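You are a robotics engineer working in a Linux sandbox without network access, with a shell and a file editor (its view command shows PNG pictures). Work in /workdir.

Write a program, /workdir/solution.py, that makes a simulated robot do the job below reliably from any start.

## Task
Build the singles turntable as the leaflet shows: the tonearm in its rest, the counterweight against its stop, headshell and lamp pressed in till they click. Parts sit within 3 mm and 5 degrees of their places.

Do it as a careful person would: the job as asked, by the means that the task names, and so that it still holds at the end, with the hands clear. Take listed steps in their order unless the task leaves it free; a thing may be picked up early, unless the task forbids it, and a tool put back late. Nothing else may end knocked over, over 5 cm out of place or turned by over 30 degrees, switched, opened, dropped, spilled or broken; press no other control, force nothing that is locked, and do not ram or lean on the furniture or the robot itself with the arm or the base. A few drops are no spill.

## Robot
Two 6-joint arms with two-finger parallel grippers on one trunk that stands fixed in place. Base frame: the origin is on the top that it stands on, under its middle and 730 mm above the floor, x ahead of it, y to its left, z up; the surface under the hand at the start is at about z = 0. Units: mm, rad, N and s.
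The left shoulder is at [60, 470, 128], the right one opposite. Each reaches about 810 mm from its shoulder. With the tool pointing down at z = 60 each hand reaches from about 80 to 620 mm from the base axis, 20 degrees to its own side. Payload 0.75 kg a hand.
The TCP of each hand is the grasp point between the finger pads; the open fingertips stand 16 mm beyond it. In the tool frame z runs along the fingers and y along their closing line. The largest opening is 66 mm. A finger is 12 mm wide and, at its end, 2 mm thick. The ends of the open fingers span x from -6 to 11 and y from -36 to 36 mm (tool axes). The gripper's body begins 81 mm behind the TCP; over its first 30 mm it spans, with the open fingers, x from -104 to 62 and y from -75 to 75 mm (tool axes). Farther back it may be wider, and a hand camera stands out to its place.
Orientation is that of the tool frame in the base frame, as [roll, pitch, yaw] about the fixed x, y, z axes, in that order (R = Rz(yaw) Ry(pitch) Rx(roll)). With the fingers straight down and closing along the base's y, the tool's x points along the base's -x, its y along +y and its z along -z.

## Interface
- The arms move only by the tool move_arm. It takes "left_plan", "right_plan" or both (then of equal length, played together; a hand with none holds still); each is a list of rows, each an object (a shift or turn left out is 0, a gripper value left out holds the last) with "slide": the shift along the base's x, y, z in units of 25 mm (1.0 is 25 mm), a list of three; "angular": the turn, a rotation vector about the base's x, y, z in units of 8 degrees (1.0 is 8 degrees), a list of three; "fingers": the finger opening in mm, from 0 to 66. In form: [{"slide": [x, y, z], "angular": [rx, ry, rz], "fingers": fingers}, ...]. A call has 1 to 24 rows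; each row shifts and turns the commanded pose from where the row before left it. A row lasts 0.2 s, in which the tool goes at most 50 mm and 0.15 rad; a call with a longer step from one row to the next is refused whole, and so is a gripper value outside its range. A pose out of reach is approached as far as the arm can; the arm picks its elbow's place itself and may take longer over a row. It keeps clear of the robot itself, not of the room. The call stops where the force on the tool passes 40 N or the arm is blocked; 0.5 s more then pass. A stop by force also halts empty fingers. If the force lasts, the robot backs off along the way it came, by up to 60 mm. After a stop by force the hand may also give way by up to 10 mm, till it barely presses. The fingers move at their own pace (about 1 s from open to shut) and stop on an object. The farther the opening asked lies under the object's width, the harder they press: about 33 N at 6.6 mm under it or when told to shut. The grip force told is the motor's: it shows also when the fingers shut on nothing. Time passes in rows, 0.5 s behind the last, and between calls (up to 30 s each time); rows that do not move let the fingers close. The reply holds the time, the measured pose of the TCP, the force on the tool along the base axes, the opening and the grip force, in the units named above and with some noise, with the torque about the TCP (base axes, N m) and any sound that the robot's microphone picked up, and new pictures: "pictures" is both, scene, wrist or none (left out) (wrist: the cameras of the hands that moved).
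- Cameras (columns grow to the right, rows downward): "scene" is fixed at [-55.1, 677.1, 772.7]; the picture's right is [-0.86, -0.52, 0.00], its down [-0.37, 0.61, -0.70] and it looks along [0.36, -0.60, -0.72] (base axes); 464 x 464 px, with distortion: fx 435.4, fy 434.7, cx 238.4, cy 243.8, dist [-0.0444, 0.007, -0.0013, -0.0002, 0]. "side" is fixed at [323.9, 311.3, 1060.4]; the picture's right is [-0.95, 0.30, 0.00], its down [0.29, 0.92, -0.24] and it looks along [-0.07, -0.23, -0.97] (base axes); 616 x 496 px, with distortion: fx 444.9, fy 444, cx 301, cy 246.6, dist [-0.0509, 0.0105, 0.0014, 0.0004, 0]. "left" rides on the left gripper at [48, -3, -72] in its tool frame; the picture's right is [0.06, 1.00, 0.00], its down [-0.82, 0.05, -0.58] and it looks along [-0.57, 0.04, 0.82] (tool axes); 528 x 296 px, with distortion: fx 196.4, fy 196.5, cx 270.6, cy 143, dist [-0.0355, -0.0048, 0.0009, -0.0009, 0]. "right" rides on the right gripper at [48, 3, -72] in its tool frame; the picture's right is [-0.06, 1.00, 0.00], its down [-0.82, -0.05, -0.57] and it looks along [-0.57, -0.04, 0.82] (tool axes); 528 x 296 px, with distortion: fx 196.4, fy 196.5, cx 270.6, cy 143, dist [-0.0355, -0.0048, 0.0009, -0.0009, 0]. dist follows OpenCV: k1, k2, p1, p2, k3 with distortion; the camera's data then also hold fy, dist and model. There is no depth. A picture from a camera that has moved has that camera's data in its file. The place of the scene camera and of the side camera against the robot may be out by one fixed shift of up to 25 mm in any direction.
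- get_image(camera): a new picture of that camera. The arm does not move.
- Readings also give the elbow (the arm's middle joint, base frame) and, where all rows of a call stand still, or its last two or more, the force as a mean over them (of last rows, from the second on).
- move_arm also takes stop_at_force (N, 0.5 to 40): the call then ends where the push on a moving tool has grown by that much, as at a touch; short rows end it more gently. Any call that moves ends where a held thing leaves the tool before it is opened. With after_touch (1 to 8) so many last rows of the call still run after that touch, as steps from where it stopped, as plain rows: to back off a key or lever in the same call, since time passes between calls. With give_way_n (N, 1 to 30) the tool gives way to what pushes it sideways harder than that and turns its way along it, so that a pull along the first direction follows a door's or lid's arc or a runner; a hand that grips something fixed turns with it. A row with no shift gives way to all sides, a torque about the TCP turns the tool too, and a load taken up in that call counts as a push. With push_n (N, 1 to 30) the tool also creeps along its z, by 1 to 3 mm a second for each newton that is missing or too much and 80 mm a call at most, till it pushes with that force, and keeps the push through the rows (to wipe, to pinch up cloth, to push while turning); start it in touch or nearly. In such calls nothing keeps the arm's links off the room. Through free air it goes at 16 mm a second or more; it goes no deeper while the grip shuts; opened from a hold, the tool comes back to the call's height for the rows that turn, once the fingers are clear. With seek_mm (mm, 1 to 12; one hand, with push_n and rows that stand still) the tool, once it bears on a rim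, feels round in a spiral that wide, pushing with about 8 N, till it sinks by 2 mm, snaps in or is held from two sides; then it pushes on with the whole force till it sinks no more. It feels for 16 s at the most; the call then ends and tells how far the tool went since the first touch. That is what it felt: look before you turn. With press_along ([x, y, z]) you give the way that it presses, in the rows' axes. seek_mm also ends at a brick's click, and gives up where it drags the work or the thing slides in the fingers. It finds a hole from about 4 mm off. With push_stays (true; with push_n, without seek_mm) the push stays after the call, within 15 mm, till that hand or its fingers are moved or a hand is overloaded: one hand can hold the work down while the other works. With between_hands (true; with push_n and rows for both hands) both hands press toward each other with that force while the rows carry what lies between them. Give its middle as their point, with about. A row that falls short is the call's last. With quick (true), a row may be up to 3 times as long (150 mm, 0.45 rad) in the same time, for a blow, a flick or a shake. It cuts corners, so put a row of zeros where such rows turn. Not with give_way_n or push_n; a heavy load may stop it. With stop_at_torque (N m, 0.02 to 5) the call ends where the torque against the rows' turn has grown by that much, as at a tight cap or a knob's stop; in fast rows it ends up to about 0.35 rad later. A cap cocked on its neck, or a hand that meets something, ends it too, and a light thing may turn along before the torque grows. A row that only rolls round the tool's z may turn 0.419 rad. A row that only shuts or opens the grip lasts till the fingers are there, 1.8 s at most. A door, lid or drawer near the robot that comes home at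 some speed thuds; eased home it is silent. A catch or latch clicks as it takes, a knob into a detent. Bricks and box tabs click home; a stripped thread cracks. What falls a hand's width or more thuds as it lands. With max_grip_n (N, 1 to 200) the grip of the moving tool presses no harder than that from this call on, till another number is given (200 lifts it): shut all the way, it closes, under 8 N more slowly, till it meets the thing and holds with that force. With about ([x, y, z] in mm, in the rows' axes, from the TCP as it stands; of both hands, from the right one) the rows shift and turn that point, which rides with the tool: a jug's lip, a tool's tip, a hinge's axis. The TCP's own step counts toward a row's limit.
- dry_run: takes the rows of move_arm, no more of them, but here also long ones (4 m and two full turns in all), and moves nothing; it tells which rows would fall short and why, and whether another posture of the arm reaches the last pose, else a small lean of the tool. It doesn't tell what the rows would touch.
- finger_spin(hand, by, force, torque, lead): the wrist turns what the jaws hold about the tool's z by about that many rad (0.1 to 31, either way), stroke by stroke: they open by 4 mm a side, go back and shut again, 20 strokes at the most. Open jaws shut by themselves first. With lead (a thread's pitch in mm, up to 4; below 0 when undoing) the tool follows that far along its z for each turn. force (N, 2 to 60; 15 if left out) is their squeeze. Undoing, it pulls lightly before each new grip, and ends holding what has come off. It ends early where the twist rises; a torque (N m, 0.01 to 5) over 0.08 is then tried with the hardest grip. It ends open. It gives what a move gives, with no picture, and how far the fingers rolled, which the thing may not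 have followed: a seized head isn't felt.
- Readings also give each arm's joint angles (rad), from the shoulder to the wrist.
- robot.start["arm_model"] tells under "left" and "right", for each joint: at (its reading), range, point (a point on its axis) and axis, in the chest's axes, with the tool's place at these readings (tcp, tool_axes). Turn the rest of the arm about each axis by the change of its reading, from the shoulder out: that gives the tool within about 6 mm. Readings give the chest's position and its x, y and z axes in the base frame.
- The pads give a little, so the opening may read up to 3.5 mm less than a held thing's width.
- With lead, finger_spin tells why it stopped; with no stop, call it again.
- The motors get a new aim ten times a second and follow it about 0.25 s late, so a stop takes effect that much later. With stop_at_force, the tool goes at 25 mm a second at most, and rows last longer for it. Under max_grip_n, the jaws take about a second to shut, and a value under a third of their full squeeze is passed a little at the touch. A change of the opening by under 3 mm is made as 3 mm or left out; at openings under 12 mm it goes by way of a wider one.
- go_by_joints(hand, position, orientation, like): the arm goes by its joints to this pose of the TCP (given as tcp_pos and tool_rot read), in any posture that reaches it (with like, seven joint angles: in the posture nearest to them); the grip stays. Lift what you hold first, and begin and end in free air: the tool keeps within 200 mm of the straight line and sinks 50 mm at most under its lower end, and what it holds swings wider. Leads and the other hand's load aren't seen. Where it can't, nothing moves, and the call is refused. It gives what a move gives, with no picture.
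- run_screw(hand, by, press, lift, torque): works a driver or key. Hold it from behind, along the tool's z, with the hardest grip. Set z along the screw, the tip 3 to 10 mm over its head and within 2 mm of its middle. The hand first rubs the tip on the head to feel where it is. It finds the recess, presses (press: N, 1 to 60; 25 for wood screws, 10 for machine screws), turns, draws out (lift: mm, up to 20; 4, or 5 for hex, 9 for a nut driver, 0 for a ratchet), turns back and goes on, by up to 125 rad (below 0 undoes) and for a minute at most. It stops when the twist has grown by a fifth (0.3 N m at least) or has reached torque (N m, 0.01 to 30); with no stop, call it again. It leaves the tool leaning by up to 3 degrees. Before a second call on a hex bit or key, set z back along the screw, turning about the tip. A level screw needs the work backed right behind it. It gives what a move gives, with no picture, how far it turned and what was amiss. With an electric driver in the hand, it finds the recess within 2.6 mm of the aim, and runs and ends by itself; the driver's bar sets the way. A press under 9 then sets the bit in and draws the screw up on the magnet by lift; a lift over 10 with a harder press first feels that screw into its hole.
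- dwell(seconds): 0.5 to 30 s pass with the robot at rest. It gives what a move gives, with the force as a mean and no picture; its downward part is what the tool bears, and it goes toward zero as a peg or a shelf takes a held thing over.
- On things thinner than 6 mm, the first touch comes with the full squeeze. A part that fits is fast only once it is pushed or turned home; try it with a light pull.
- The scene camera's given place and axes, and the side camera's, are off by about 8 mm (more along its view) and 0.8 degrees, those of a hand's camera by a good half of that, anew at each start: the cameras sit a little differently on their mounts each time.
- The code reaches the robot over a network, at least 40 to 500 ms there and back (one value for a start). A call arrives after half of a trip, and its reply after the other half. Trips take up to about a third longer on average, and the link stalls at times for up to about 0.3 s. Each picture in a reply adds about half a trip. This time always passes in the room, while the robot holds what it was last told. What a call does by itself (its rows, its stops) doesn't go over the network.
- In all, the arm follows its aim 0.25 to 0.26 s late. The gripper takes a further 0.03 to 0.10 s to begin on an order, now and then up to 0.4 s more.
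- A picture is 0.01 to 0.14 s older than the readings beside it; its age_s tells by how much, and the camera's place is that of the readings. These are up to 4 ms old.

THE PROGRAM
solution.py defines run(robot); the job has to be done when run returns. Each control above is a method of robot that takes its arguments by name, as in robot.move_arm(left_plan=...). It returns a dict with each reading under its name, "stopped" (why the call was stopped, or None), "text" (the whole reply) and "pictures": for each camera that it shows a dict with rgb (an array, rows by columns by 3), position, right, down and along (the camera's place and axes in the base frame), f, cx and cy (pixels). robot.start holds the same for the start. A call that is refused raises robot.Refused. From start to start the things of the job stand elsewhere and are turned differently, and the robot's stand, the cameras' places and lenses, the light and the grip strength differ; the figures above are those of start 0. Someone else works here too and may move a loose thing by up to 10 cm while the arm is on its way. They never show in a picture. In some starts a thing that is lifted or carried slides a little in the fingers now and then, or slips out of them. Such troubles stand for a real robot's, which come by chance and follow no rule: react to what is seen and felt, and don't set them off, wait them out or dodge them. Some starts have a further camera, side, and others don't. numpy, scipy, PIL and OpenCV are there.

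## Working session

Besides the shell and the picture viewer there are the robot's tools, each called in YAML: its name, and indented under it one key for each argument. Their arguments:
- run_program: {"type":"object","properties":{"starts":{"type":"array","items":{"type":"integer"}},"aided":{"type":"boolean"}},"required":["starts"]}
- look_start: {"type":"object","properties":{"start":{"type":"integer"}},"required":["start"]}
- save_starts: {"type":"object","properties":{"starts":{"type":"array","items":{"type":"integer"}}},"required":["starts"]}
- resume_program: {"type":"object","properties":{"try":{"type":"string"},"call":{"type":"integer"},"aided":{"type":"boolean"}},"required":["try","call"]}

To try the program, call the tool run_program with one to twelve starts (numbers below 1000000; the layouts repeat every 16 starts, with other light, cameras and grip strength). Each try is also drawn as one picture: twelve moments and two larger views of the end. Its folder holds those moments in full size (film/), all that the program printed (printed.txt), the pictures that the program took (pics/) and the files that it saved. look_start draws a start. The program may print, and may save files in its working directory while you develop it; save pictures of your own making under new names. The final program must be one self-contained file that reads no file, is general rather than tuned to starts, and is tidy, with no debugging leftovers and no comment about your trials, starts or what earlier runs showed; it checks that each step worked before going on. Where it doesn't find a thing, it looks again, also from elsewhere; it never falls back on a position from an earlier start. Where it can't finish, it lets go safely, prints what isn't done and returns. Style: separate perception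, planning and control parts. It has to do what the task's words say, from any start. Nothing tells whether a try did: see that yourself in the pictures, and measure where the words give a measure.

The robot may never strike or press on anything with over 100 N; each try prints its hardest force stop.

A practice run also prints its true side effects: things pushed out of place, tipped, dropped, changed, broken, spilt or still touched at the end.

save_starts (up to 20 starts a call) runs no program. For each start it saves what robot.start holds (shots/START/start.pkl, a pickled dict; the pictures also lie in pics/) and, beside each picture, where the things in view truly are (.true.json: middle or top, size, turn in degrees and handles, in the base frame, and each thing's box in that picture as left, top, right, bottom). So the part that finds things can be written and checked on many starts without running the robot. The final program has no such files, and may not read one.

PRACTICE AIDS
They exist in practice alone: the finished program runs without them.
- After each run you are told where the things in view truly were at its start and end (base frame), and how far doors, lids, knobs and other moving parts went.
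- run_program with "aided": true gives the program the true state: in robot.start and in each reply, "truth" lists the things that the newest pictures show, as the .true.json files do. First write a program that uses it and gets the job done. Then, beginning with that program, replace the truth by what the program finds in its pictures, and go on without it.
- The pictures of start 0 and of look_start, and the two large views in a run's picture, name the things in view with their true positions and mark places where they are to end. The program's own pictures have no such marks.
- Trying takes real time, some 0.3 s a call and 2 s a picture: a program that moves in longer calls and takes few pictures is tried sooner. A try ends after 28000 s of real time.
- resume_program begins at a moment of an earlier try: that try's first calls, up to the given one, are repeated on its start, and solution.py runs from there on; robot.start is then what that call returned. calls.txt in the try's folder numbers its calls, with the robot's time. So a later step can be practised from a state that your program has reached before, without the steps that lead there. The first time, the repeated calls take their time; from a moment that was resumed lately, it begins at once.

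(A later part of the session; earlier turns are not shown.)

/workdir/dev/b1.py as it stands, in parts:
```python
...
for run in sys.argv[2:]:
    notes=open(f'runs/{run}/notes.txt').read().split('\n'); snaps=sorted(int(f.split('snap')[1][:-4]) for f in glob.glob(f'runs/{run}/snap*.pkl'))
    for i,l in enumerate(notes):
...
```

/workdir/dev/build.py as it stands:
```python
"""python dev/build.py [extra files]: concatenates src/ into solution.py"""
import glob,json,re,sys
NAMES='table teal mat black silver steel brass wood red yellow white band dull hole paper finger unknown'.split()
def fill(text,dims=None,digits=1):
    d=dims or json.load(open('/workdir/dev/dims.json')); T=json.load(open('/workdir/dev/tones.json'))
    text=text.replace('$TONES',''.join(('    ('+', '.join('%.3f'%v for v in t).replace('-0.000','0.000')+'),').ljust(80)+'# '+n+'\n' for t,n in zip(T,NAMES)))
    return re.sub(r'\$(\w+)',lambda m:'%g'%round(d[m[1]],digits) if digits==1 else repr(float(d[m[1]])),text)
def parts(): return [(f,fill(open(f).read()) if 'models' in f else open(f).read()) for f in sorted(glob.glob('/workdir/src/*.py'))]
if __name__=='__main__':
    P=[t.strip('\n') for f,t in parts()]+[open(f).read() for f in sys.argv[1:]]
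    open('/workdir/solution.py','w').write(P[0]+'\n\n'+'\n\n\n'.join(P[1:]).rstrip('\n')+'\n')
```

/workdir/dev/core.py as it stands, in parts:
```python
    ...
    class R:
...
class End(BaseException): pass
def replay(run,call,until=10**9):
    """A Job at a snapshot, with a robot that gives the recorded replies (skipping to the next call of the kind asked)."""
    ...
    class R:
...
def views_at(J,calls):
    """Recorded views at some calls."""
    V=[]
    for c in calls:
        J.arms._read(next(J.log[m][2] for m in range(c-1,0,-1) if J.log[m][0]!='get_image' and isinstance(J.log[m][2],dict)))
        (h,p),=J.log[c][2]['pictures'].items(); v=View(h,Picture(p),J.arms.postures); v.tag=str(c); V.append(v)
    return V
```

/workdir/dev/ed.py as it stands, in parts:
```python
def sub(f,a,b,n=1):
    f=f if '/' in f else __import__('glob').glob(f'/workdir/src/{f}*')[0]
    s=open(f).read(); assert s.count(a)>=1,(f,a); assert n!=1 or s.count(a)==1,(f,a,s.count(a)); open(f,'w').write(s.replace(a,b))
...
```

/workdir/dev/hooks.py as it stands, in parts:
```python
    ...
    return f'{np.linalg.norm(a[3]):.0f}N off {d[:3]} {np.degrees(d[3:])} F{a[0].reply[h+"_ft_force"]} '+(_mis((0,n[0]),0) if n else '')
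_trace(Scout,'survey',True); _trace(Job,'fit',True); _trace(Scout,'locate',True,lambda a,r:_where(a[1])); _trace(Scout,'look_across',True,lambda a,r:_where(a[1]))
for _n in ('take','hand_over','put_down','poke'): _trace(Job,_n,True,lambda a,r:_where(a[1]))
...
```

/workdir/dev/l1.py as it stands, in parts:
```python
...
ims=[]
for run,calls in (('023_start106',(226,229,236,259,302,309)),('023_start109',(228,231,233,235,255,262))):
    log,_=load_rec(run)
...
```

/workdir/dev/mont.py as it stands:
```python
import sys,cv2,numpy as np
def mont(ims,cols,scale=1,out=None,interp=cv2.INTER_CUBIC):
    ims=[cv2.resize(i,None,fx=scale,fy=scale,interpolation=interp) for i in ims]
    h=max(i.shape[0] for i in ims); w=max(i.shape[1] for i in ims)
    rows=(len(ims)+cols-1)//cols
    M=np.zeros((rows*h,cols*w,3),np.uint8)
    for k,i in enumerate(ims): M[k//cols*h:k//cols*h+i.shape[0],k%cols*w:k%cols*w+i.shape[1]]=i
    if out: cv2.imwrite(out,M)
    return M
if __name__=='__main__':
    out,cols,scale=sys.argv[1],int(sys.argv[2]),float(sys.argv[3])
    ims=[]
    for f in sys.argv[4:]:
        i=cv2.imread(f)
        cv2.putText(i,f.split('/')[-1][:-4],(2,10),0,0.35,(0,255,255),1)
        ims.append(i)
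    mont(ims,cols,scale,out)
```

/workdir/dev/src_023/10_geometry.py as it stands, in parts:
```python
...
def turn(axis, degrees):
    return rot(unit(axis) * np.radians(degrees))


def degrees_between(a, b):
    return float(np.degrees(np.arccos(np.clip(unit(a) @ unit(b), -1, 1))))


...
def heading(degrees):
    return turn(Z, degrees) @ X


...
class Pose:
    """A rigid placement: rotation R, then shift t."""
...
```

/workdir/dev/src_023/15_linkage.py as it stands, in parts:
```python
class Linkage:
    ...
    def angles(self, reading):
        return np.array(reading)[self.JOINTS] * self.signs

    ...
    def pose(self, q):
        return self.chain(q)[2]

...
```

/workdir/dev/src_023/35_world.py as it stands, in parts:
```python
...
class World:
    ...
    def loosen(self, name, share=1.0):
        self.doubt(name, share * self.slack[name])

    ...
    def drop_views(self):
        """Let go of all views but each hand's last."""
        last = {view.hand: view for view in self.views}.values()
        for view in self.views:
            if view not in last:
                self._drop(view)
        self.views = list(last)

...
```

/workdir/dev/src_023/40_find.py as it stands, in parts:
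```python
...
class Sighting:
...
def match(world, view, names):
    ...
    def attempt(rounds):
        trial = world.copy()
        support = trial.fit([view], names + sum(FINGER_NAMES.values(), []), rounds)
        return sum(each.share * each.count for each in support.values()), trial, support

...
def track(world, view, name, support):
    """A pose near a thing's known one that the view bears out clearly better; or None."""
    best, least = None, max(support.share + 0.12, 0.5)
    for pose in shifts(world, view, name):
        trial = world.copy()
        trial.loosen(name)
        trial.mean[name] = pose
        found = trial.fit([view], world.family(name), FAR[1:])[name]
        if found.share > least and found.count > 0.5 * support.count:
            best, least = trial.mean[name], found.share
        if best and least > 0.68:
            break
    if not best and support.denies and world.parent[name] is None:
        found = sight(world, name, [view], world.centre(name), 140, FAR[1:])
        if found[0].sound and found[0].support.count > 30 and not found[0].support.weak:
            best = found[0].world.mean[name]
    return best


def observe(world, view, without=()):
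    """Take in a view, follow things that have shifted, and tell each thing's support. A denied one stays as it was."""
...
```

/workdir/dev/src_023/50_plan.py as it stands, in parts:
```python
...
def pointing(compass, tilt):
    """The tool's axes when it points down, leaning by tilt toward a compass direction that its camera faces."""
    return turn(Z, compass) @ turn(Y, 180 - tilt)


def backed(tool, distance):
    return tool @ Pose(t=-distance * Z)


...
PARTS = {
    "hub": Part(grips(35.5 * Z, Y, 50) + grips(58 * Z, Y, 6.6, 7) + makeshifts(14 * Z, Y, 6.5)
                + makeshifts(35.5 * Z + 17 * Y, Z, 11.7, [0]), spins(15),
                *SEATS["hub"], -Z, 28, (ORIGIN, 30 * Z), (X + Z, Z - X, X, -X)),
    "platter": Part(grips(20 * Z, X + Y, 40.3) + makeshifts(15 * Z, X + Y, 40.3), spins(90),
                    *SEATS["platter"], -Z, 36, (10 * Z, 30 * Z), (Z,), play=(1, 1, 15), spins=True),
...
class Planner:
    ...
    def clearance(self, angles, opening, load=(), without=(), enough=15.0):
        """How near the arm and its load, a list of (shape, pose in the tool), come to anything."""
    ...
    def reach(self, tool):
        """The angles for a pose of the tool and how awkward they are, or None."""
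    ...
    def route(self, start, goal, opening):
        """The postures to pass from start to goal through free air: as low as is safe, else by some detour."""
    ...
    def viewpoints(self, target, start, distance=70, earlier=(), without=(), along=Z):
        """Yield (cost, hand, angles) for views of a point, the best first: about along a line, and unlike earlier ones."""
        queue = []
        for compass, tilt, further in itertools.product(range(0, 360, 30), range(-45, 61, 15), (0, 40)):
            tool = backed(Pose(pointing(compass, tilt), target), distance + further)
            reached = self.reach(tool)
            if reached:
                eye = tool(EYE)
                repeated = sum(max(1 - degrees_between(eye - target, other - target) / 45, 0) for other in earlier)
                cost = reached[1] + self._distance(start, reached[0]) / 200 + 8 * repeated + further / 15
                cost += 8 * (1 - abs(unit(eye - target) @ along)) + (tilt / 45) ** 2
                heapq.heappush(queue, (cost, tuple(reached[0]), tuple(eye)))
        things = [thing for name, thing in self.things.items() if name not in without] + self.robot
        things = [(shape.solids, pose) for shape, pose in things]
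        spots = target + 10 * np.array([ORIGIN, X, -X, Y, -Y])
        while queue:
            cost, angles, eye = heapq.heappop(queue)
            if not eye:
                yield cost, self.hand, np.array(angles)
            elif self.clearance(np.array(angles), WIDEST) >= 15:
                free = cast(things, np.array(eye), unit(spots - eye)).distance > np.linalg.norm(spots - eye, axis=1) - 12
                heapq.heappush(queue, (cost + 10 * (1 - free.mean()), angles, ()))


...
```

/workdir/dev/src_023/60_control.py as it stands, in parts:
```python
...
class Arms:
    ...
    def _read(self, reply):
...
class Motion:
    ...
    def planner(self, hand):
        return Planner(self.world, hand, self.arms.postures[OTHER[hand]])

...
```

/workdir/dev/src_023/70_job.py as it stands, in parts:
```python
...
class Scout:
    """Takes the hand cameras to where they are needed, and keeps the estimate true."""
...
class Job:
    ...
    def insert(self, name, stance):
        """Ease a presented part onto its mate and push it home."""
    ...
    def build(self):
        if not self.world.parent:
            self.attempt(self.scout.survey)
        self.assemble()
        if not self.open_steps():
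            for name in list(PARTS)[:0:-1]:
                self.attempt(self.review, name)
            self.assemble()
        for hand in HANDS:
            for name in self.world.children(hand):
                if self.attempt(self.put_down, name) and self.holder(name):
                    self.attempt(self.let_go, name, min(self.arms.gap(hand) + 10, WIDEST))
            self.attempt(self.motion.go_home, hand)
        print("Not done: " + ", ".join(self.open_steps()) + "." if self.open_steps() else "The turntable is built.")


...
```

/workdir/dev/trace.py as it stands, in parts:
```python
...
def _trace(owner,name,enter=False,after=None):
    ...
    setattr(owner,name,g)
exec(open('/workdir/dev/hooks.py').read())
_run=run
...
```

View /workdir/pics/l1.png

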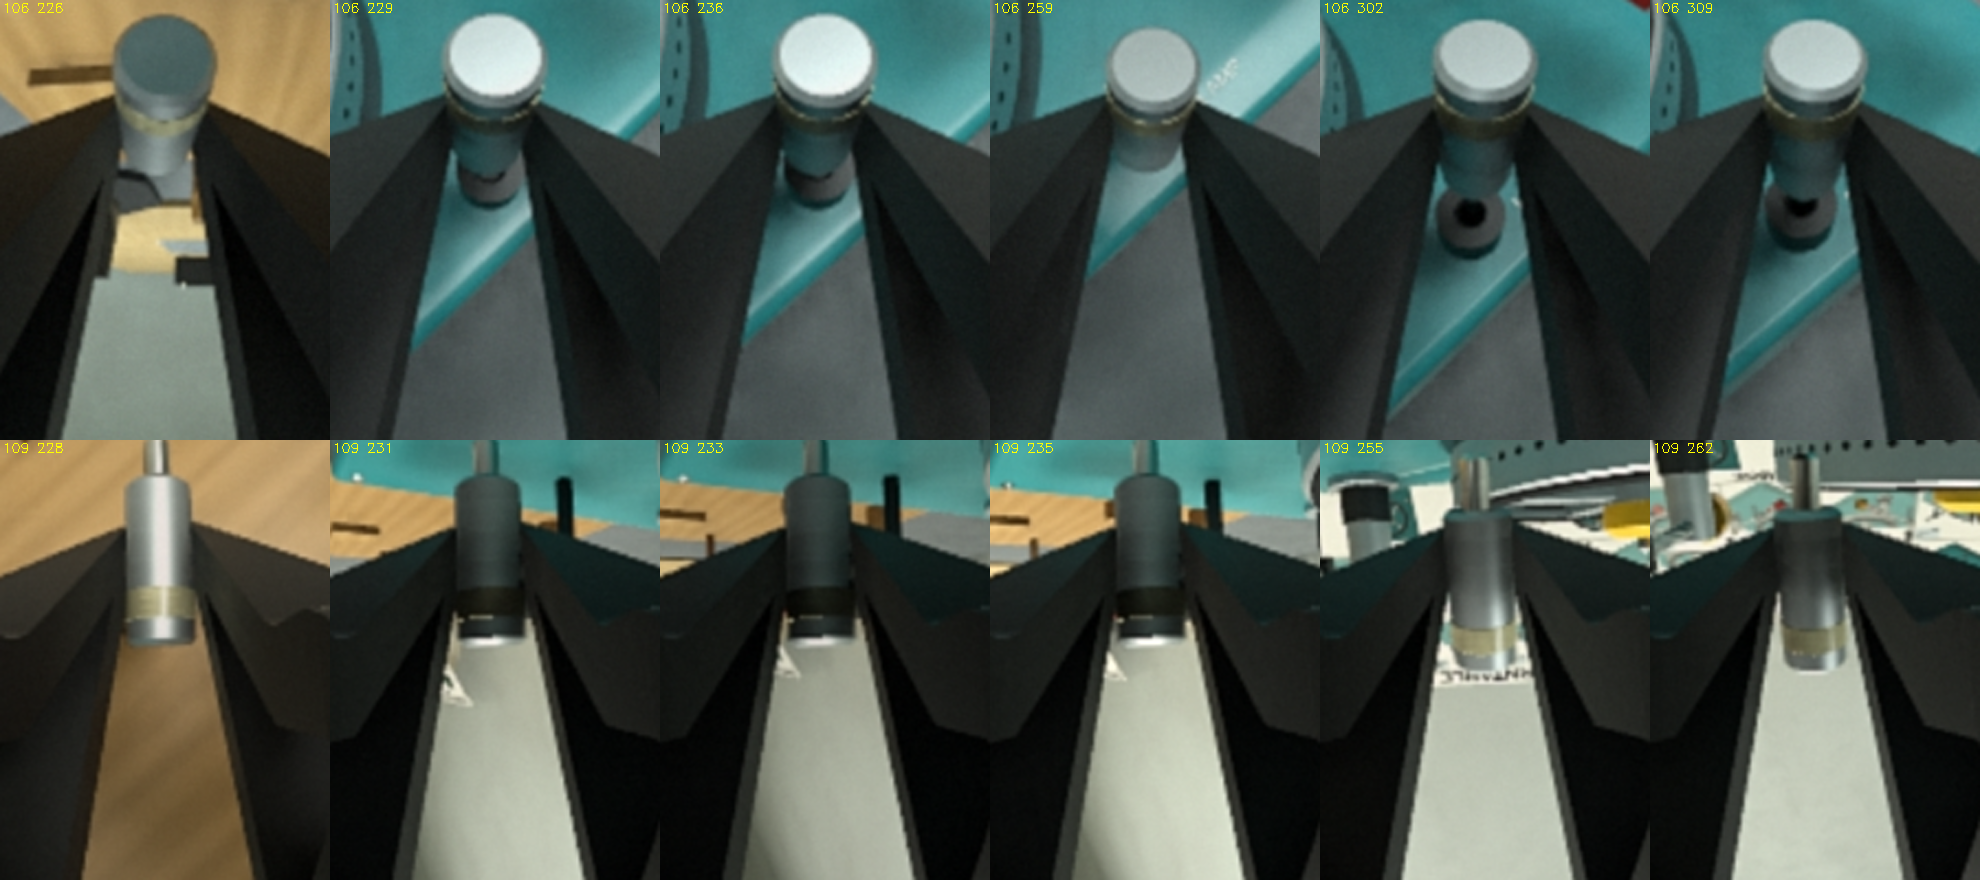

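```bash
cd /workdir && export OMP_NUM_THREADS=1 OPENBLAS_NUM_THREADS=1 && ls runs/023_start109/*.pkl && cat > dev/l2.py <<'E'
from core import *
J,extra=replay('023_start109',228)
J.arms._read(J.log[230][2])
name='lamp'; holder='right'; hand='left'
target=J.motion.pose(name)(PARTS[name].guides).mean(0); print(target, J.motion.tool(holder).R)
P=J.motion.planner(hand)
t=time.time()
L=list(itertools.islice(P.viewpoints(target,J.arms.angles(hand),without=[name],along=J.motion.tool(holder).R[:,1]),8))
print(len(L),time.time()-t)
for c,h,a in L:
    T=J.world.tool(hand,a); 
    try: r=len(P.route(J.arms.angles(hand),a,66))
    except Blocked as e: r=e
    print(round(c,1),T.t,T.R[:,2],r)
n=0
for dist in (70,110,150,200):
  n=m=0
  for compass,tilt in itertools.product(range(0,360,30),range(-45,61,15)):
    tool=backed(Pose(pointing(compass,tilt),target),dist); r=P.reach(tool)
    if r: n+=1; m+=P.clearance(r[0],66)>=15
  print(dist,n,m)
E
python dev/l2.py; grep -h -A1 "=track [a-z]* \[" runs/02[23]_*/notes.txt | grep -c .; for r in runs/023_*; do grep -H -A1 -E "=track (hub|platter|adapter|tonearm|weight|headshell|lamp) \[" $r/notes.txt | grep -E "=look" | sed -E 's/runs.023_start//; s/notes.txt//; s/ +/ /g' | python -c "
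import sys,re
for l in sys.stdin:
    if 'held' in l: print(l.split('=look')[0], l.split('|')[-1].rstrip()[:110])
"; done
```

```text
runs/023_start109/rec.pkl
runs/023_start109/snap105.pkl
runs/023_start109/snap122.pkl
runs/023_start109/snap135.pkl
runs/023_start109/snap153.pkl
runs/023_start109/snap167.pkl
runs/023_start109/snap183.pkl
runs/023_start109/snap196.pkl
runs/023_start109/snap212.pkl
runs/023_start109/snap228.pkl
runs/023_start109/snap24.pkl
runs/023_start109/snap242.pkl
runs/023_start109/snap250.pkl
runs/023_start109/snap38.pkl
runs/023_start109/snap54.pkl
runs/023_start109/snap69.pkl
runs/023_start109/snap86.pkl
[ 228.23 -131.79   85.82] [[-0.33  0.87  0.38]
 [ 0.54  0.5  -0.68]
 [-0.77 -0.02 -0.63]]
0 0.13859224319458008
70 23 0
110 20 0
150 20 0
200 20 5
263
101/- 140   tonearm at [352.5 -2.7 127.8] tilt 0.5 true-est [ 5.5 -2.3 -1.8] tilt 91 yaw -90.0
105/- 100   adapter at [ 416.7 -305.2 60.4] tilt 35.4 true-est [ 2.3 -1.8 -1.4] tilt 36 yaw -34.0
105/- 130   tonearm at [ 303.4 -103.1 131.6] tilt 0.6 true-est [ 6.6 -2.9 -1.6] tilt 90 yaw -90.0
106/- 40   hub at [235.4 140.2 103. ] tilt 1.1 true-est [-6.4 1.8 -1. ] tilt 0 yaw -177.0
110/- 158   tonearm at [356.1 -2. 121. ] tilt 0.2 true-est [ 0.9 -2. -1. ] tilt 90 yaw -89.0
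97/- 45   hub at [227.2 142.8 108.9] tilt 1.1 true-est [ 1.8 -1.8 -0.9] tilt 1 yaw -120.0
```

```bash
cd /workdir && for p in hub platter adapter tonearm headshell lamp; do echo "== $p"; for r in runs/023_*; do awk -v p="$p" -v r="${r##*start}" '$2=="insert" && $3==p {f=1; s=r":"; next} f && $2=="=press" {s=s" P(" $6"/"$8")"} f && $2=="=seek" {s=s" S(" $6"/"$8")"} f && ($2=="=insert"||$2=="UNABLE") {printf "%s%s  ", s, ($2=="UNABLE"?"X":""); f=0}' $r/notes.txt; done; echo; done
```

```text
== hub
100: P(0.5/-0.4)  101: P(2.8/25.1) S(6.2/17.3)  103: P(1.4/-1.2)  104: P(0.6/-0.1)  105: P(1.0/-0.4)  106: P(0.9/0.6)  109: P(0.6/-0.4)  110: P(0.8/15.1)  111: P(0.4/5.5)  97: P(0.8/1.0)  98: P(0.9/0.2)  99: P(0.8/7.2)  
== platter
100: P(1.0/-0.7)  101: P(1.0/-0.7)  103: P(0.2/-0.6)  104: P(1.1/-1.0)  105: P(0.6/-0.2)  106: P(0.3/-0.8)  109: P(2.4/-0.5)  110: P(0.7/-0.7)  111: P(0.6/-0.8)  97: P(1.1/2.9)  98: P(1.4/-0.4)  99: P(1.2/-1.0)  
== adapter
100: P(1.1/-0.2)  101: P(1.5/2.2)  103: P(2.1/-0.4)  104: P(0.3/-0.5)  105: P(0.9/-0.2)  106: P(0.7/-0.5)  109: P(0.9/-0.9)  110: P(2.7/0.2)  111: P(1.3/0.1)  97: P(0.4/2.2)  98: P(0.7/-0.3)  99: P(1.2/1.1)  
== tonearm
100: P(0.2/0.0)  101: P(1.1/19.8) S(1.9/-0.1)  103: P(1.0/-1.3)  104: P(1.7/-1.2)  105: P(0.6/0.3)  106: P(1.0/1.3)  109: P(0.3/17.6) S(1.2/-5.5)  110: P(1.0/-0.3)  111: P(1.3/0.5)  97: P(0.6/0.9)  98: P(0.8/19.5) S(0.7/9.3)X  98: P(1.5/5.8)  99: P(1.2/-0.5)  
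== headshell
100: P(0.3/0.1)  101: P(0.5/1.2)  103: P(0.4/-0.5)  104: P(1.6/-0.2)  105: P(0.8/7.1) S(0.6/-1.5)  106: P(2.3/0.4)  109: P(2.0/-0.1)  110: P(0.9/0.8)  111: P(1.4/-0.1)  97: P(1.2/0.3)  98: P(0.3/6.8) S(0.8/-1.9)  99: P(0.5/0.8)  
== lamp
100: P(1.7/1.7)  101: P(0.2/8.0) S(4.9/-0.1)  103: P(1.3/2.5)  104: P(0.4/9.6) S(1.4/1.6)  105: P(2.0/4.0)  106: P(2.4/10.8) S(13.7/-13.0)X  106: P(0.5/10.4) S(1.4/2.4)  109: P(0.9/9.0) S(15.8/-11.0)X  109: P(0.7/1.4)  110: P(1.2/8.4) S(1.2/-0.3)  111: P(1.1/2.6)  97: P(0.8/3.2)  98: P(0.6/9.9) S(1.1/1.8)  99: P(0.8/9.0) S(1.0/1.6)  
```

```bash
cd /workdir && export OMP_NUM_THREADS=1 OPENBLAS_NUM_THREADS=1 && cat dev/ed.py && python - <<'E'
import sys; sys.path.insert(0,'dev')
from ed import *
sub('40','''        if found.share > least and found.count > 0.5 * support.count:
''','''        if found.share > least and found.count * min(found.share, 2 * support.share) > support.count * support.share:
''')
E
cat src/10_geometry.py src/15_linkage.py
```

```text
def sub(f,a,b,n=1):
    f=f if '/' in f else __import__('glob').glob(f'/workdir/src/{f}*')[0]
    s=open(f).read(); assert s.count(a)>=1,(f,a); assert n!=1 or s.count(a)==1,(f,a,s.count(a)); open(f,'w').write(s.replace(a,b))
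def between(f,a,b,new):
    f=f if '/' in f else __import__('glob').glob(f'/workdir/src/{f}*')[0]
    s=open(f).read(); assert s.count(a)==1,(a,s.count(a)); i=s.index(a); j=s.index(b,i+1) if b else len(s); open(f,'w').write(s[:i]+new+s[j:])
# ======================================================================================
# Geometry
# ======================================================================================

X, Y, Z = np.eye(3)


def unit(v):
    v = np.asarray(v, float)
    return v / np.maximum(np.linalg.norm(v, axis=-1, keepdims=True), 1e-12)


def skew(v):
    return np.array([[0, -v[2], v[1]], [v[2], 0, -v[0]], [-v[1], v[0], 0]], float)


def rot(vector):
    """The rotation matrix of a rotation vector."""
    return cv2.Rodrigues(np.asarray(vector, float))[0]


def rotvec(matrix):
    return Rotation.from_matrix(matrix).as_rotvec()


def turn(axis, degrees):
    return rot(unit(axis) * np.radians(degrees))


def degrees_between(a, b):
    return float(np.degrees(np.arccos(np.clip(unit(a) @ unit(b), -1, 1))))


def swing(a, b):
    """The least rotation that takes direction a to direction b."""
    a, b = unit(a), unit(b)
    axis = np.cross(a, b)
    if np.linalg.norm(axis) < 1e-9:
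        axis = np.cross(a, X if abs(a[0]) < 0.9 else Y)
    return turn(axis, degrees_between(a, b))


def bearing(v):
    """The compass direction of a vector, in degrees from x toward y."""
    return float(np.degrees(np.arctan2(v[1], v[0])))


def heading(degrees):
    return turn(Z, degrees) @ X


def scatter(count, dimensions):
    """Evenly scattered points in the unit cube."""
    return qmc.Halton(dimensions, scramble=False).random(count + 1)[1:]


def directions(count):
    """Unit vectors spread evenly over the sphere."""
    z = 1 - (2 * np.arange(count) + 1) / count
    angles = np.arange(count) * np.pi * (3 - np.sqrt(5))
    return np.c_[np.sqrt(1 - z * z) * np.cos(angles), np.sqrt(1 - z * z) * np.sin(angles), z]


class Pose:
    """A rigid placement: rotation R, then shift t."""

    def __init__(self, R=None, t=(0, 0, 0)):
        self.R = np.eye(3) if R is None else np.asarray(R, float)
        self.t = np.array(t, float)

    def __matmul__(self, other):
        return Pose(self.R @ other.R, self.R @ other.t + self.t)

    def __call__(self, points):
        return np.asarray(points, float) @ self.R.T + self.t

    @property
    def inv(self):
        return Pose(self.R.T, -self.R.T @ self.t)

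    def moved(self, shift):
        return Pose(self.R, self.t + shift)

    def nudged(self, step):
        """Shifted by step[:3] and turned by step[3:] about its own origin, both in the outer axes."""
        return Pose(rot(step[3:]) @ self.R, self.t + step[:3])

    def step_to(self, other):
        return np.r_[other.t - self.t, rotvec(other.R @ self.R.T)]

    def apart(self, other, lever=30):
        """How far two poses differ, in mm, with the turn between them taken at so long a lever."""
        return float(np.linalg.norm(self.step_to(other) * np.repeat([1, lever], 3)))

    def toward(self, other, share):
        return self.nudged(self.step_to(other) * share)


class Cone:
    """A frustum from point a (radius ra) to point b (radius rb), solid or with a bore."""

    def __init__(self, a, b, ra, rb, material, trust=1.0, bore=0.0):
        self.a = np.array(a, float)
        self.length = float(np.linalg.norm(np.subtract(b, a)))
        self.axes = swing(Z, np.subtract(b, a))
        self.ra, self.rb, self.bore, self.material, self.trust = ra, rb, bore, material, trust
        self.slope = (rb - ra) / self.length
        self.centre = (self.a + b) / 2
        self.reach = float(np.hypot(self.length / 2, max(ra, rb)))

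    def placed(self, pose):
        return Cone(pose(self.a), pose(2 * self.centre - self.a), self.ra, self.rb, self.material, self.trust, self.bore)

    def at(self, keys):
        """Surface points for rows of (angle, share of the length, whether in the bore)."""
        radius = np.where(keys[:, 2] > 0, self.bore, self.ra + (self.rb - self.ra) * keys[:, 1])
        local = np.c_[radius * np.cos(keys[:, 0]), radius * np.sin(keys[:, 0]), self.length * keys[:, 1]]
        return local @ self.axes.T + self.a

    def outline(self, eye, spacing):
        """Keys and tangents of points along the rims and the two silhouette lines."""
        eye = (eye - self.a) @ self.axes
        keys, tangents = [], []
        for end, inner, radius in ((0, 0, self.ra), (1, 0, self.rb), (0, 1, self.bore), (1, 1, self.bore)):
            if radius > 0 and (end or self.length > 0.3):
                angles = np.linspace(0, 2 * np.pi, max(8, int(2 * np.pi * radius / spacing)), endpoint=False)
                keys.append(np.c_[angles, np.tile([end, inner], (len(angles), 1))])
                tangents.append(np.c_[-np.sin(angles), np.cos(angles), 0 * angles])
        cosine = (self.ra + self.slope * eye[2]) / max(np.hypot(eye[0], eye[1]), 1e-6)
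        if abs(cosine) < 1 and self.length > 2:
            count = max(1, int(self.length / spacing))
            shares = (np.arange(count) + 0.5) / count
            for sign in (-1, 1):
                angle = np.arctan2(eye[1], eye[0]) + sign * np.arccos(cosine)
                keys.append(np.c_[np.full(count, angle), shares, 0 * shares])
                tangents.append(np.tile([self.slope * np.cos(angle), self.slope * np.sin(angle), 1], (count, 1)))
        return np.vstack(keys), unit(np.vstack(tangents)) @ self.axes.T

    def hit(self, eye, rays):
        """The distance along each ray to the solid (inf for a miss) and the normal there."""
        o, d = (eye - self.a) @ self.axes, rays @ self.axes
        upper = o[2] > self.length / 2
        with np.errstate(all="ignore"):
            side = self._wall(o, d, self.ra, self.slope, -1)
            inner = self._wall(o, d, self.bore, 0, 1) if self.bore else np.inf
            cap = (self.length * upper - o[2]) / d[:, 2]
            radius = np.hypot(o[0] + cap * d[:, 0], o[1] + cap * d[:, 1])
            cap = np.where((radius >= self.bore) & (radius <= (self.rb if upper else self.ra)) & (cap > 0), cap, np.inf)
        distance = np.minimum(np.minimum(side, inner), cap)
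        p = o + d * np.where(np.isfinite(distance), distance, 0)[:, None]
        normal = unit(np.c_[p[:, :2], -self.slope * np.hypot(p[:, 0], p[:, 1])])
        normal[inner < side] *= -1
        normal[cap == distance] = Z if upper else -Z
        return distance, normal @ self.axes.T

    def _wall(self, o, d, radius, slope, sign):
        r = radius + slope * o[2]
        a = d[:, 0] ** 2 + d[:, 1] ** 2 - (slope * d[:, 2]) ** 2
        b = o[0] * d[:, 0] + o[1] * d[:, 1] - r * slope * d[:, 2]
        distance = (sign * np.sqrt(b * b - a * (o[0] ** 2 + o[1] ** 2 - r * r)) - b) / a
        height = o[2] + distance * d[:, 2]
        return np.where((height >= 0) & (height <= self.length) & (distance > 0), distance, np.inf)

    def distance(self, points):
        """About how far the points lie outside the solid."""
        p = (points - self.a) @ self.axes
        along = np.abs(p[:, 2] - self.length / 2) - self.length / 2
        radius = np.hypot(p[:, 0], p[:, 1])
        across = radius - (self.ra + self.slope * np.clip(p[:, 2], 0, self.length))
        if self.bore:
            across = np.maximum(across, self.bore - radius)
        return np.hypot(np.maximum(along, 0), np.maximum(across, 0)) + np.minimum(np.maximum(along, across), 0)

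    def lowest(self, up):
        """The least value of point . up over the solid."""
        along = up @ self.axes[:, 2]
        across = np.sqrt(max(0.0, 1 - along ** 2))
        return self.a @ up + min(-self.ra * across, self.length * along - self.rb * across)


class Hull:
    """A convex solid given by its corners."""

    def __init__(self, corners, material, trust=1.0):
        self.corners, self.material, self.trust = np.array(corners, float), material, trust
        hull = ConvexHull(self.corners)
        self.planes = np.unique(np.round(hull.equations, 6), axis=0)
        self.edges = sorted({tuple(sorted(np.delete(face, k)))
                             for face, plane, others in zip(hull.simplices, hull.equations, hull.neighbors)
                             for k in range(3) if plane[:3] @ hull.equations[others[k], :3] < 0.97})
        self.centre = self.corners.mean(0)
        self.reach = float(np.linalg.norm(self.corners - self.centre, axis=1).max())

    def placed(self, pose):
        return Hull(pose(self.corners), self.material, self.trust)

    def at(self, keys):
        """Edge points for rows of (corner, corner, share of the way)."""
        a, b = self.corners[keys[:, 0].astype(int)], self.corners[keys[:, 1].astype(int)]
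        return a + (b - a) * keys[:, 2:]

    def outline(self, eye, spacing):
        keys, tangents = [], []
        for i, j in self.edges:
            edge = self.corners[j] - self.corners[i]
            count = max(1, int(np.linalg.norm(edge) / spacing))
            keys.append(np.c_[np.full(count, i), np.full(count, j), (np.arange(count) + 0.5) / count])
            tangents.append(np.tile(unit(edge), (count, 1)))
        return np.vstack(keys), np.vstack(tangents)

    def hit(self, eye, rays):
        slant = rays @ self.planes[:, :3].T
        slant[slant == 0] = 1e-12
        crossing = -(self.planes[:, :3] @ eye + self.planes[:, 3]) / slant
        entries = np.where(slant < 0, crossing, -np.inf)
        enter, leave = entries.max(1), np.where(slant > 0, crossing, np.inf).min(1)
        return np.where((enter <= leave) & (enter > 0), enter, np.inf), self.planes[entries.argmax(1), :3]

    def distance(self, points):
        return (points @ self.planes[:, :3].T + self.planes[:, 3]).max(1)

    def lowest(self, up):
        return float((self.corners @ up).min())


def rod(axis, through, start, end, radius, material, trust=1.0, end_radius=None, bore=0.0):
    """A cylinder (or frustum) along an axis through a point."""
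    through = np.asarray(through, float)
    return Cone(through + axis * start, through + axis * end, radius,
                radius if end_radius is None else end_radius, material, trust, bore)


def box(xs, ys, zs, material, trust=1.0):
    return Hull(list(itertools.product(xs, ys, zs)), material, trust)


class Shape:
    """A rigid thing made of solids. A round one is the same at every turn about its z axis."""

    SIDES = directions(80)

    def __init__(self, solids, is_round=False):
        self.solids, self.is_round = solids, is_round
        self.low = np.array([self.lowest(axis) for axis in np.eye(3)])
        self.high = -np.array([self.lowest(-axis) for axis in np.eye(3)])
        self.centre = (self.low + self.high) / 2
        self.reach = max(-self.lowest(-side) - side @ self.centre for side in self.SIDES)

    def lowest(self, up):
        return min(solid.lowest(up) for solid in self.solids)

    def distance(self, points):
        return np.min([solid.distance(points) for solid in self.solids], 0)

    @cached_property
    def surface(self):
        """Rows of point, normal, material and area, spread over the outside."""
        rows = []
        for solid in self.solids:
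            spacing = np.clip(solid.reach / 6, 2.2, 11)
            skin = spacing / 5
            low = np.array([solid.lowest(axis) for axis in np.eye(3)]) - skin
            size = np.array([-solid.lowest(-axis) for axis in np.eye(3)]) + skin - low
            points = low + size * scatter(int(size.prod() / (skin * spacing ** 2)), 3)
            distance = solid.distance(points)
            points, distance = (v[(distance > 0) & (distance < skin)] for v in (points, distance))
            normals = unit(np.stack([solid.distance(points + 0.01 * axis) - distance for axis in np.eye(3)], 1))
            points = points - normals * distance[:, None]
            outside = self.distance(points + 0.04 * normals) > 0.02
            rows.append(np.c_[points, normals, np.tile([solid.material, spacing ** 2], (len(points), 1))][outside])
        return np.vstack(rows)

    @cached_property
    def points(self):
        """Points on the faces and edges, to test for collisions."""
        edges = [solid.at(solid.outline(solid.centre, np.clip(solid.reach / 6, 3, 8))[0]) for solid in self.solids]
        return np.vstack(edges + [self.surface[::3, :3]])

    @cached_property
    def spots(self):
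        """Some surface rows of equal area, and from which of the SIDES each can be seen."""
        surface = self.surface[~np.isin(self.surface[:, 6], NONDESCRIPT)]
        area = np.cumsum(surface[:, 7])
        count = int(np.clip(6 * self.reach, 160, 420))
        spots = surface[np.searchsorted(area, (np.arange(count) + 0.5) / count * area[-1])]
        spots[:, 7] = area[-1] / count
        seen = []
        for side in self.SIDES:
            eye = self.centre + 3000 * side
            sight = spots[:, :3] + 0.3 * spots[:, 3:6] - eye
            depth = np.min([solid.hit(eye, unit(sight))[0] for solid in self.solids], 0)
            seen.append((depth > np.linalg.norm(sight, axis=1) - 1) | (spots[:, 3:6] @ side < 0.05))
        return spots, np.array(seen)


def gap_between(first, second, enough=30.0):
    """About the least distance between two (shape, pose) pairs, if that is under enough."""
    least = enough
    apart = np.linalg.norm(first[1](first[0].centre) - second[1](second[0].centre))
    if apart < first[0].reach + second[0].reach + enough:
        for (shape, pose), (other, other_pose) in ((first, second), (second, first)):
            points = (pose.inv @ other_pose)(other.points)
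            points = points[np.all((points > shape.low - least) & (points < shape.high + least), 1)]
            if len(points):
                least = min(least, shape.distance(points).min())
    return float(least)


def height_over_table(shape, pose):
    return pose.t[2] + shape.lowest(pose.R[2])
class Linkage:
    """The nominal kinematics of one arm. Its six angles follow the right arm's signs on both sides."""

    JOINTS = [0, 1, 3, 4, 5, 6]

    def __init__(self, model, chest):
        points, axes = np.array(model["point"]), np.array(model["axis"])
        side = np.sign(axes[0][2])
        self.signs = np.array([side, 1, 1, side, 1, side])
        self.base = chest @ Pose(t=points[1])
        upper = points[3] - points[1]
        self.lengths = [np.linalg.norm(v) for v in (upper, points[5] - points[3], model["tcp"] - points[5])]
        self.crank = np.arctan2(upper @ np.cross(axes[1], Z), upper[2]) - model["at"][1]
        self.limits = np.array(model["range"])[self.JOINTS]

    def angles(self, reading):
        return np.array(reading)[self.JOINTS] * self.signs

    def chain(self, q):
        """The point and the axis of each joint, and the tool's pose."""
        swivel = self.base.R @ rot(Z * q[0])
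        fore = swivel @ rot(Y * (q[1] + q[2]))
        rolled = fore @ rot(Z * q[3])
        tool = rolled @ rot(Y * q[4]) @ rot(Z * q[5])
        shoulder = self.base.t
        elbow = shoulder + self.lengths[0] * (swivel @ rot(Y * (q[1] + self.crank)))[:, 2]
        wrist = elbow + self.lengths[1] * fore[:, 2]
        points = np.array([shoulder, shoulder, elbow, wrist, wrist, wrist])
        axes = np.array([swivel[:, 2], swivel[:, 1], swivel[:, 1], fore[:, 2], rolled[:, 1], tool[:, 2]])
        return points, axes, Pose(tool, wrist + self.lengths[2] * tool[:, 2])

    def pose(self, q):
        return self.chain(q)[2]

    def jacobian(self, q):
        points, axes, tool = self.chain(q)
        return np.vstack([np.cross(axes, tool.t - points).T, axes.T])

    def solve(self, pose, like=None):
        """The angles that give a pose (nearest to like, else with the wrist bent down), or None out of reach."""
        upper, fore, hand = self.lengths
        pose = self.base.inv @ pose
        x, y, z = pose.t - hand * pose.R[:, 2]
        span = np.sqrt(x * x + y * y + z * z)
        cosine = (span ** 2 - upper ** 2 - fore ** 2) / (2 * upper * fore)
        if abs(cosine) >= 1:
            return None
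        bend = np.arccos(cosine)
        lean = np.arctan2(np.hypot(x, y), z) - np.arctan2(fore * np.sin(bend), upper + fore * cosine)
        swivel = np.arctan2(y, x)
        w = (rot(Z * swivel) @ rot(Y * (lean + bend))).T @ pose.R
        q = np.array([swivel, lean - self.crank, bend + self.crank, np.arctan2(w[1, 2], w[0, 2]),
                      np.arccos(np.clip(w[2, 2], -1, 1)), np.arctan2(w[2, 1], -w[2, 0])])
        if like is None:
            return q
        options = [q, q * [1, 1, 1, 1, -1, 1] + [0, 0, 0, np.pi, 0, np.pi]]
        options = [like + (option - like + np.pi) % (2 * np.pi) - np.pi for option in options]
        return min(options, key=lambda option: np.abs(option - like).sum())

    def room(self, q):
        """How far the posture keeps from the joints' limits and from a straight elbow or wrist."""
        if q is None:
            return -1.0
        points = self.chain(q)[0]
        return float(min((q - self.limits[:, 0]).min(), (self.limits[:, 1] - q).min(), q[4] - 0.15,
                         q[2] - self.crank - 0.2, (np.hypot(*(points[3] - points[0])[:2]) - 70) / 200))
```

```bash
cd /workdir && cat src/30_camera.py
```

```text
# ======================================================================================
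# Perception
# ======================================================================================

class Picture:
    """One camera picture with its lens; pixels are (column, row)."""

    def __init__(self, data):
        self.smooth = cv2.GaussianBlur(np.asarray(data["rgb"], np.float32), (0, 0), 0.6)
        self.size = np.array(self.smooth.shape[1::-1])
        self.focal = np.array([data["f"], data.get("fy", data["f"])], float)
        self.middle = np.array([data["cx"], data["cy"]], float)
        self.distortion = np.array(data.get("dist", np.zeros(5)), float)
        self.told = Pose(Rotation.from_matrix(np.c_[data["right"], data["down"], data["along"]]).as_matrix(),
                         data["position"])
        self.cast = np.zeros(3)

    def _distort(self, p):
        k1, k2, p1, p2, k3 = self.distortion
        x, y = p[..., 0], p[..., 1]
        r2 = np.minimum(x * x + y * y, 3.2)
        gain = 1 + r2 * (k1 + r2 * (k2 + r2 * k3))
        return np.stack([x * gain + 2 * p1 * x * y + p2 * (r2 + 2 * x * x),
                         y * gain + p1 * (r2 + 2 * y * y) + 2 * p2 * x * y], -1)

    def project(self, points):
        """Pixels of points in the camera's frame."""
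        return self._distort(points[..., :2] / np.maximum(points[..., 2:], 1.0)) * self.focal + self.middle

    def rays(self, pixels):
        """Unit rays in the camera's frame."""
        seen = (np.asarray(pixels, float) - self.middle) / self.focal
        p = seen.copy()
        for _ in range(8):
            p += seen - self._distort(p)
        return unit(np.concatenate([p, np.ones_like(p[..., :1])], -1))

    def holds(self, pixels, margin=0):
        return np.all((pixels >= margin) & (pixels <= self.size - 1 - margin), -1)

    def sample(self, pixels):
        grid = np.asarray(pixels, np.float32).reshape(len(pixels), -1, 2)
        colours = cv2.remap(self.smooth, grid, None, cv2.INTER_CUBIC, borderMode=cv2.BORDER_REPLICATE)
        return colours.reshape(np.shape(pixels)[:-1] + (3,))

    def tones(self, colours):
        """Lightness, red against green and yellow against blue, on a log scale and free of the cast."""
        r, g, b = np.moveaxis(np.log(np.maximum(colours, 0) + 14), -1, 0)
        return np.stack([(r + g + b) / 3, r - g, (r + g) / 2 - b], -1) - self.cast


@dataclass
class Hits:
    distance: np.ndarray
    owner: np.ndarray       # the index of the thing that a ray meets, -1 for the table
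    material: np.ndarray
    normal: np.ndarray


def cast(things, eye, rays):
    """Follow rays from the eye to the first of the things, given as (solids, pose), or to the table."""
    hits = Hits(np.where(rays[:, 2] < -0.02, -eye[2] / np.minimum(rays[:, 2], -0.02), 1e4), np.full(len(rays), -1),
                np.full(len(rays), TABLE), np.tile(Z, (len(rays), 1)))
    for index, (solids, pose) in enumerate(things):
        origin, local = pose.inv(eye), rays @ pose.R
        for solid in solids:
            offset = solid.centre - origin
            clear = offset @ offset - solid.reach ** 2
            near = np.flatnonzero(local @ offset > np.sqrt(clear)) if clear > 0 else np.arange(len(rays))
            if len(near):
                distance, normal = solid.hit(origin, local[near])
                first = distance < hits.distance[near]
                near = near[first]
                hits.distance[near], hits.owner[near], hits.material[near] = distance[first], index, solid.material
                hits.normal[near] = normal[first] @ pose.R.T
    return hits


def likeness(tones, material):
    """The log likelihood of tones under a material (or an array of them), 0 at its best."""
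    miss = np.einsum("...ij,...j->...i", TONE_WHITENING[material], tones - TONE_MEAN[material])
    return -4 * np.log1p((miss ** 2).sum(-1) / 5)


def measure_cast(picture, things, camera):
    """Set the picture's exposure and colour cast from the large surfaces that it should show."""
    pixels = np.mgrid[4:picture.size[0]:9, 4:picture.size[1]:9].reshape(2, -1).T
    hits = cast(things, camera.t, picture.rays(pixels) @ camera.R.T)
    plain = np.isin(hits.material, (TABLE, TEAL, MAT, WOOD)) & (hits.distance < 3 * camera.t[2] + 150)
    if plain.sum() > 30:
        picture.cast = np.zeros(3)
        miss = picture.tones(picture.sample(pixels[plain])) - TONE_MEAN[hits.material[plain]]
        estimate = np.median(miss, 0)
        for _ in range(5):
            weights = np.exp(-0.5 * (((miss - estimate) / (0.3, 0.08, 0.08)) ** 2).sum(1)) + 1e-9
            estimate = weights @ miss / weights.sum()
        picture.cast = np.clip(estimate, (-0.9, -0.25, -0.3), (0.9, 0.25, 0.3))


class Edges:
    """The visible edge points of some things, each with the edges in the picture that may belong to it."""

    CANDIDATES = 4

    def __init__(self, picture, things, camera, wanted, search, spacing=3.5):
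        self.picture = picture
        self._collect(things, camera, wanted, spacing)
        if len(self.owner):
            self._keep_visible(things, camera)
        if len(self.owner):
            self._search(int(np.ceil(search)))

    def _select(self, keep):
        for name, value in vars(self).items():
            if isinstance(value, np.ndarray):
                setattr(self, name, value[keep])

    def _collect(self, things, camera, wanted, spacing):
        picture, rows = self.picture, [np.zeros((0, 19))]
        for index in wanted:
            solids, pose = things[index]
            seen = camera.inv @ pose
            eye = seen.inv.t
            for number, solid in enumerate(solids):
                centre = seen(solid.centre)
                if solid.trust == 0 or centre[2] + solid.reach < 0.45 * np.linalg.norm(centre):
                    continue
                distance = max(np.linalg.norm(centre) - 0.4 * solid.reach, 60)
                keys, tangents = solid.outline(eye, spacing * distance / picture.focal[0] * (1 + solid.reach / 120))
                local = solid.at(keys)
                points = seen(local)
                pixels = picture.project(points)
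                along = picture.project(points + 0.05 * tangents @ seen.R.T) - pixels
                good = picture.holds(pixels, 4) & (points[:, 2] > 15)
                good &= np.linalg.norm(along, axis=1) * points[:, 2] > 0.01 * picture.focal[0]
                label = np.tile([index, number, solid.trust], (len(keys), 1))
                rows.append(np.c_[label, keys, local, pose(local), points, pixels, unit(along)][good])
        rows = np.vstack(rows)
        self.owner, self.solid, self.trust = rows[:, 0].astype(int), rows[:, 1].astype(int), rows[:, 2]
        self.keys, self.local, self.world, self.seen = rows[:, 3:6], rows[:, 6:9], rows[:, 9:12], rows[:, 12:15]
        self.pixel, self.normal = rows[:, 15:17], rows[:, 17:19] @ [[0, 1], [-1, 0]]

    def _keep_visible(self, things, camera):
        depth = cast(things, camera.t, unit(self.world - camera.t)).distance
        self._select(depth > np.linalg.norm(self.seen, axis=1) - 0.6)
        if not len(self.owner):
            return
        offsets = np.array([-2.6, -0.6, 0.6, 2.6])
        beside = self.pixel[:, None] + offsets[:, None] * self.normal[:, None]
        hits = cast(things, camera.t, self.picture.rays(beside.reshape(-1, 2)) @ camera.R.T)
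        material, depth = hits.material.reshape(-1, 4), hits.distance.reshape(-1, 4)
        normal = hits.normal.reshape(-1, 4, 3)
        self.sides = material[:, 1:3]
        contrast = self.sides[:, 0] != self.sides[:, 1]
        folded = (normal[:, 1] * normal[:, 2]).sum(1) < 0.8
        stepped = np.abs(depth[:, 1] - depth[:, 2]) > 0.1 * depth[:, 1]
        narrow = (material[:, 0] != material[:, 1]) | (material[:, 2] != material[:, 3])
        self.trust = self.trust * np.where(contrast, 1, 0.3) * np.where(narrow, 0.3, 1)
        self._select((contrast | folded | stepped) & (material != UNKNOWN).all(1) & (self.sides != FINGER).any(1))

    def _search(self, search):
        """Find the strongest changes of colour along each point's normal that have the right colours on both sides."""
        offsets = np.arange(-search - 3, search + 3.1, 0.5)
        line = self.pixel[:, None] + offsets[:, None] * self.normal[:, None]
        along = (self.normal @ [[0, -1], [1, 0]])[:, None]
        colours = sum(self.picture.sample(line + k * along) for k in (-1, 0, 1)) / 3
        change = colours[:, 7:-5] - colours[:, 5:-7]
        lightness = change.mean(-1, keepdims=True)
        strength = np.sqrt(lightness[..., 0] ** 2 + 4 * ((change - lightness) ** 2).mean(-1))
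        tones = self.picture.tones(colours)
        before, after = tones[:, 2:-10], tones[:, 10:-2]
        first, second = self.sides[:, :1], self.sides[:, 1:]
        fit = [likeness(side, material) for side in (before, after) for material in (first, second)]
        plausible = np.exp(0.2 * (np.minimum(fit[0] + 5, 0) + np.minimum(fit[3] + 5, 0)))
        polarity = 1 / (1 + np.exp(np.clip(fit[1] + fit[2] - fit[0] - fit[3], -20, 20) / 2))
        score = strength ** 2 / (strength ** 2 + 7 ** 2) * plausible * np.minimum(1.4 * polarity, 1)
        left, middle, right = strength[:, :-2], strength[:, 1:-1], strength[:, 2:]
        peak = (middle > left) & (middle >= right) & self.picture.holds(line[:, 7:-7], 1)
        score = np.where(peak, score[:, 1:-1] * (middle / (strength.max(1, keepdims=True) + 1e-6)) ** 0.3, 0)
        place = offsets[7:-7] + 0.25 * (left - right) / np.minimum(left + right - 2 * middle, -1e-6)
        best = np.argsort(-score, 1)[:, :self.CANDIDATES]
        self.score = np.take_along_axis(score, best, 1)
        self.offset = np.where(self.score > 0, np.take_along_axis(place, best, 1), 0)

    def slopes(self, camera):
        """How far each point moves along its normal, in pixels, per mm that it moves in the world."""
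        steps = self.picture.project(self.seen[:, None] + 0.01 * np.eye(3)) - self.pixel[:, None]
        return np.einsum("nij,nj->ni", steps, self.normal) @ camera.R.T / 0.01

    def assign(self, expected, blur):
        """Given how far each point is thought to be off: how far its edge lies, and how sure that match is."""
        weights = self.score * np.exp(-0.5 * ((self.offset - expected[:, None]) / np.reshape(blur, (-1, 1))) ** 2)
        total = weights.sum(1)
        return (weights ** 2 * self.offset).sum(1) / ((weights ** 2).sum(1) + 1e-30), total / (total + 0.15)
```

```bash
cd /workdir && export OMP_NUM_THREADS=1 OPENBLAS_NUM_THREADS=1 && python - <<'E'
import sys; sys.path.insert(0,'dev')
from ed import *
sub('40','''        if found.share > least and found.count * min(found.share, 2 * support.share) > support.count * support.share:
''','''        if found.share > least and found.count > 0.5 * support.count and found.matched > support.matched:
''')
sub('40','sum(each.share * each.count for each in support.values())','sum(each.matched for each in support.values())')
sub('35','''    @property
    def weak(self):''','''    @property
    def matched(self):
        return self.share * self.count

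    @property
    def weak(self):''')
sub('50','range(-45, 61, 15), (0, 40)):','range(-45, 61, 15), (0, 40, 130)):')
sub('10','''def heading(degrees):
    return turn(Z, degrees) @ X


''','')
sub('70','''        if not self.world.parent:
            self.attempt(self.scout.survey)
''','''        self.attempt(self.scout.survey)
''')
sub('/workdir/dev/hooks.py',"_trace(Scout,'survey',True);","_survey=Scout.survey; Scout.survey=lambda s: None if s.world.parent else _survey(s)\n_trace(Scout,'survey',True);")
E
grep -n "heading(" src/*.py dev/trace.py dev/hooks.py dev/core.py; python dev/l2.py
cat > dev/l3.py <<'E'
from core import *
# re-run the own views of the held lamp with the new tracking rule
for run,snap,calls in (('023_start106',226,(229,)),('023_start106',299,(302,)),('023_start105',None,None)):
    if not calls: continue
    J,extra=replay(run,snap); J.world.drop_views()
    for v in views_at(J,calls):
        J.world.loosen('lamp',0.25); s=observe(J.world,v); P=J.world.pose('lamp',v)
        print(run,v.tag,s['lamp'],J.world.mean['lamp'].t,degrees_between(P.R[:,2],Z))
E
python dev/l3.py
```

```text
[ 228.23 -131.79   85.82] [[-0.33  0.87  0.38]
 [ 0.54  0.5  -0.68]
 [-0.77 -0.02 -0.63]]
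5 0.21396183967590332
16.1 [314.83  18.21 185.82] [-0.43 -0.75 -0.5 ] 3
18.0 [298.94  -9.32 227.24] [-0.35 -0.61 -0.71] 3
23.8 [298.94  -9.32 227.24] [-0.35 -0.61 -0.71] 3
26.8 [278.23 -45.19 259.03] [-0.25 -0.43 -0.87] 3
28.1 [278.23 -45.19 259.03] [-0.25 -0.43 -0.87] 3
70 23 0
110 20 0
150 20 0
200 20 5
023_start106 229 Support(share=np.float64(0.5313356274785617), count=np.float64(117.04999999999998)) [-15.17   0.08  28.38] 1.1655047344808593
023_start106 302 Support(share=np.float64(0.560046380277797), count=np.float64(131.22)) [-20.14   0.08  22.81] 0.9417191825551308
```

```bash
cd /workdir && cp -r src dev/src_024 && python dev/build.py dev/trace.py && echo '{}' > dev/cfg.json && df -h /workdir | tail -1 && du -sh runs
```

```text
/dev/vda        252G   12G   70G  15% /
9.4G	runs
```

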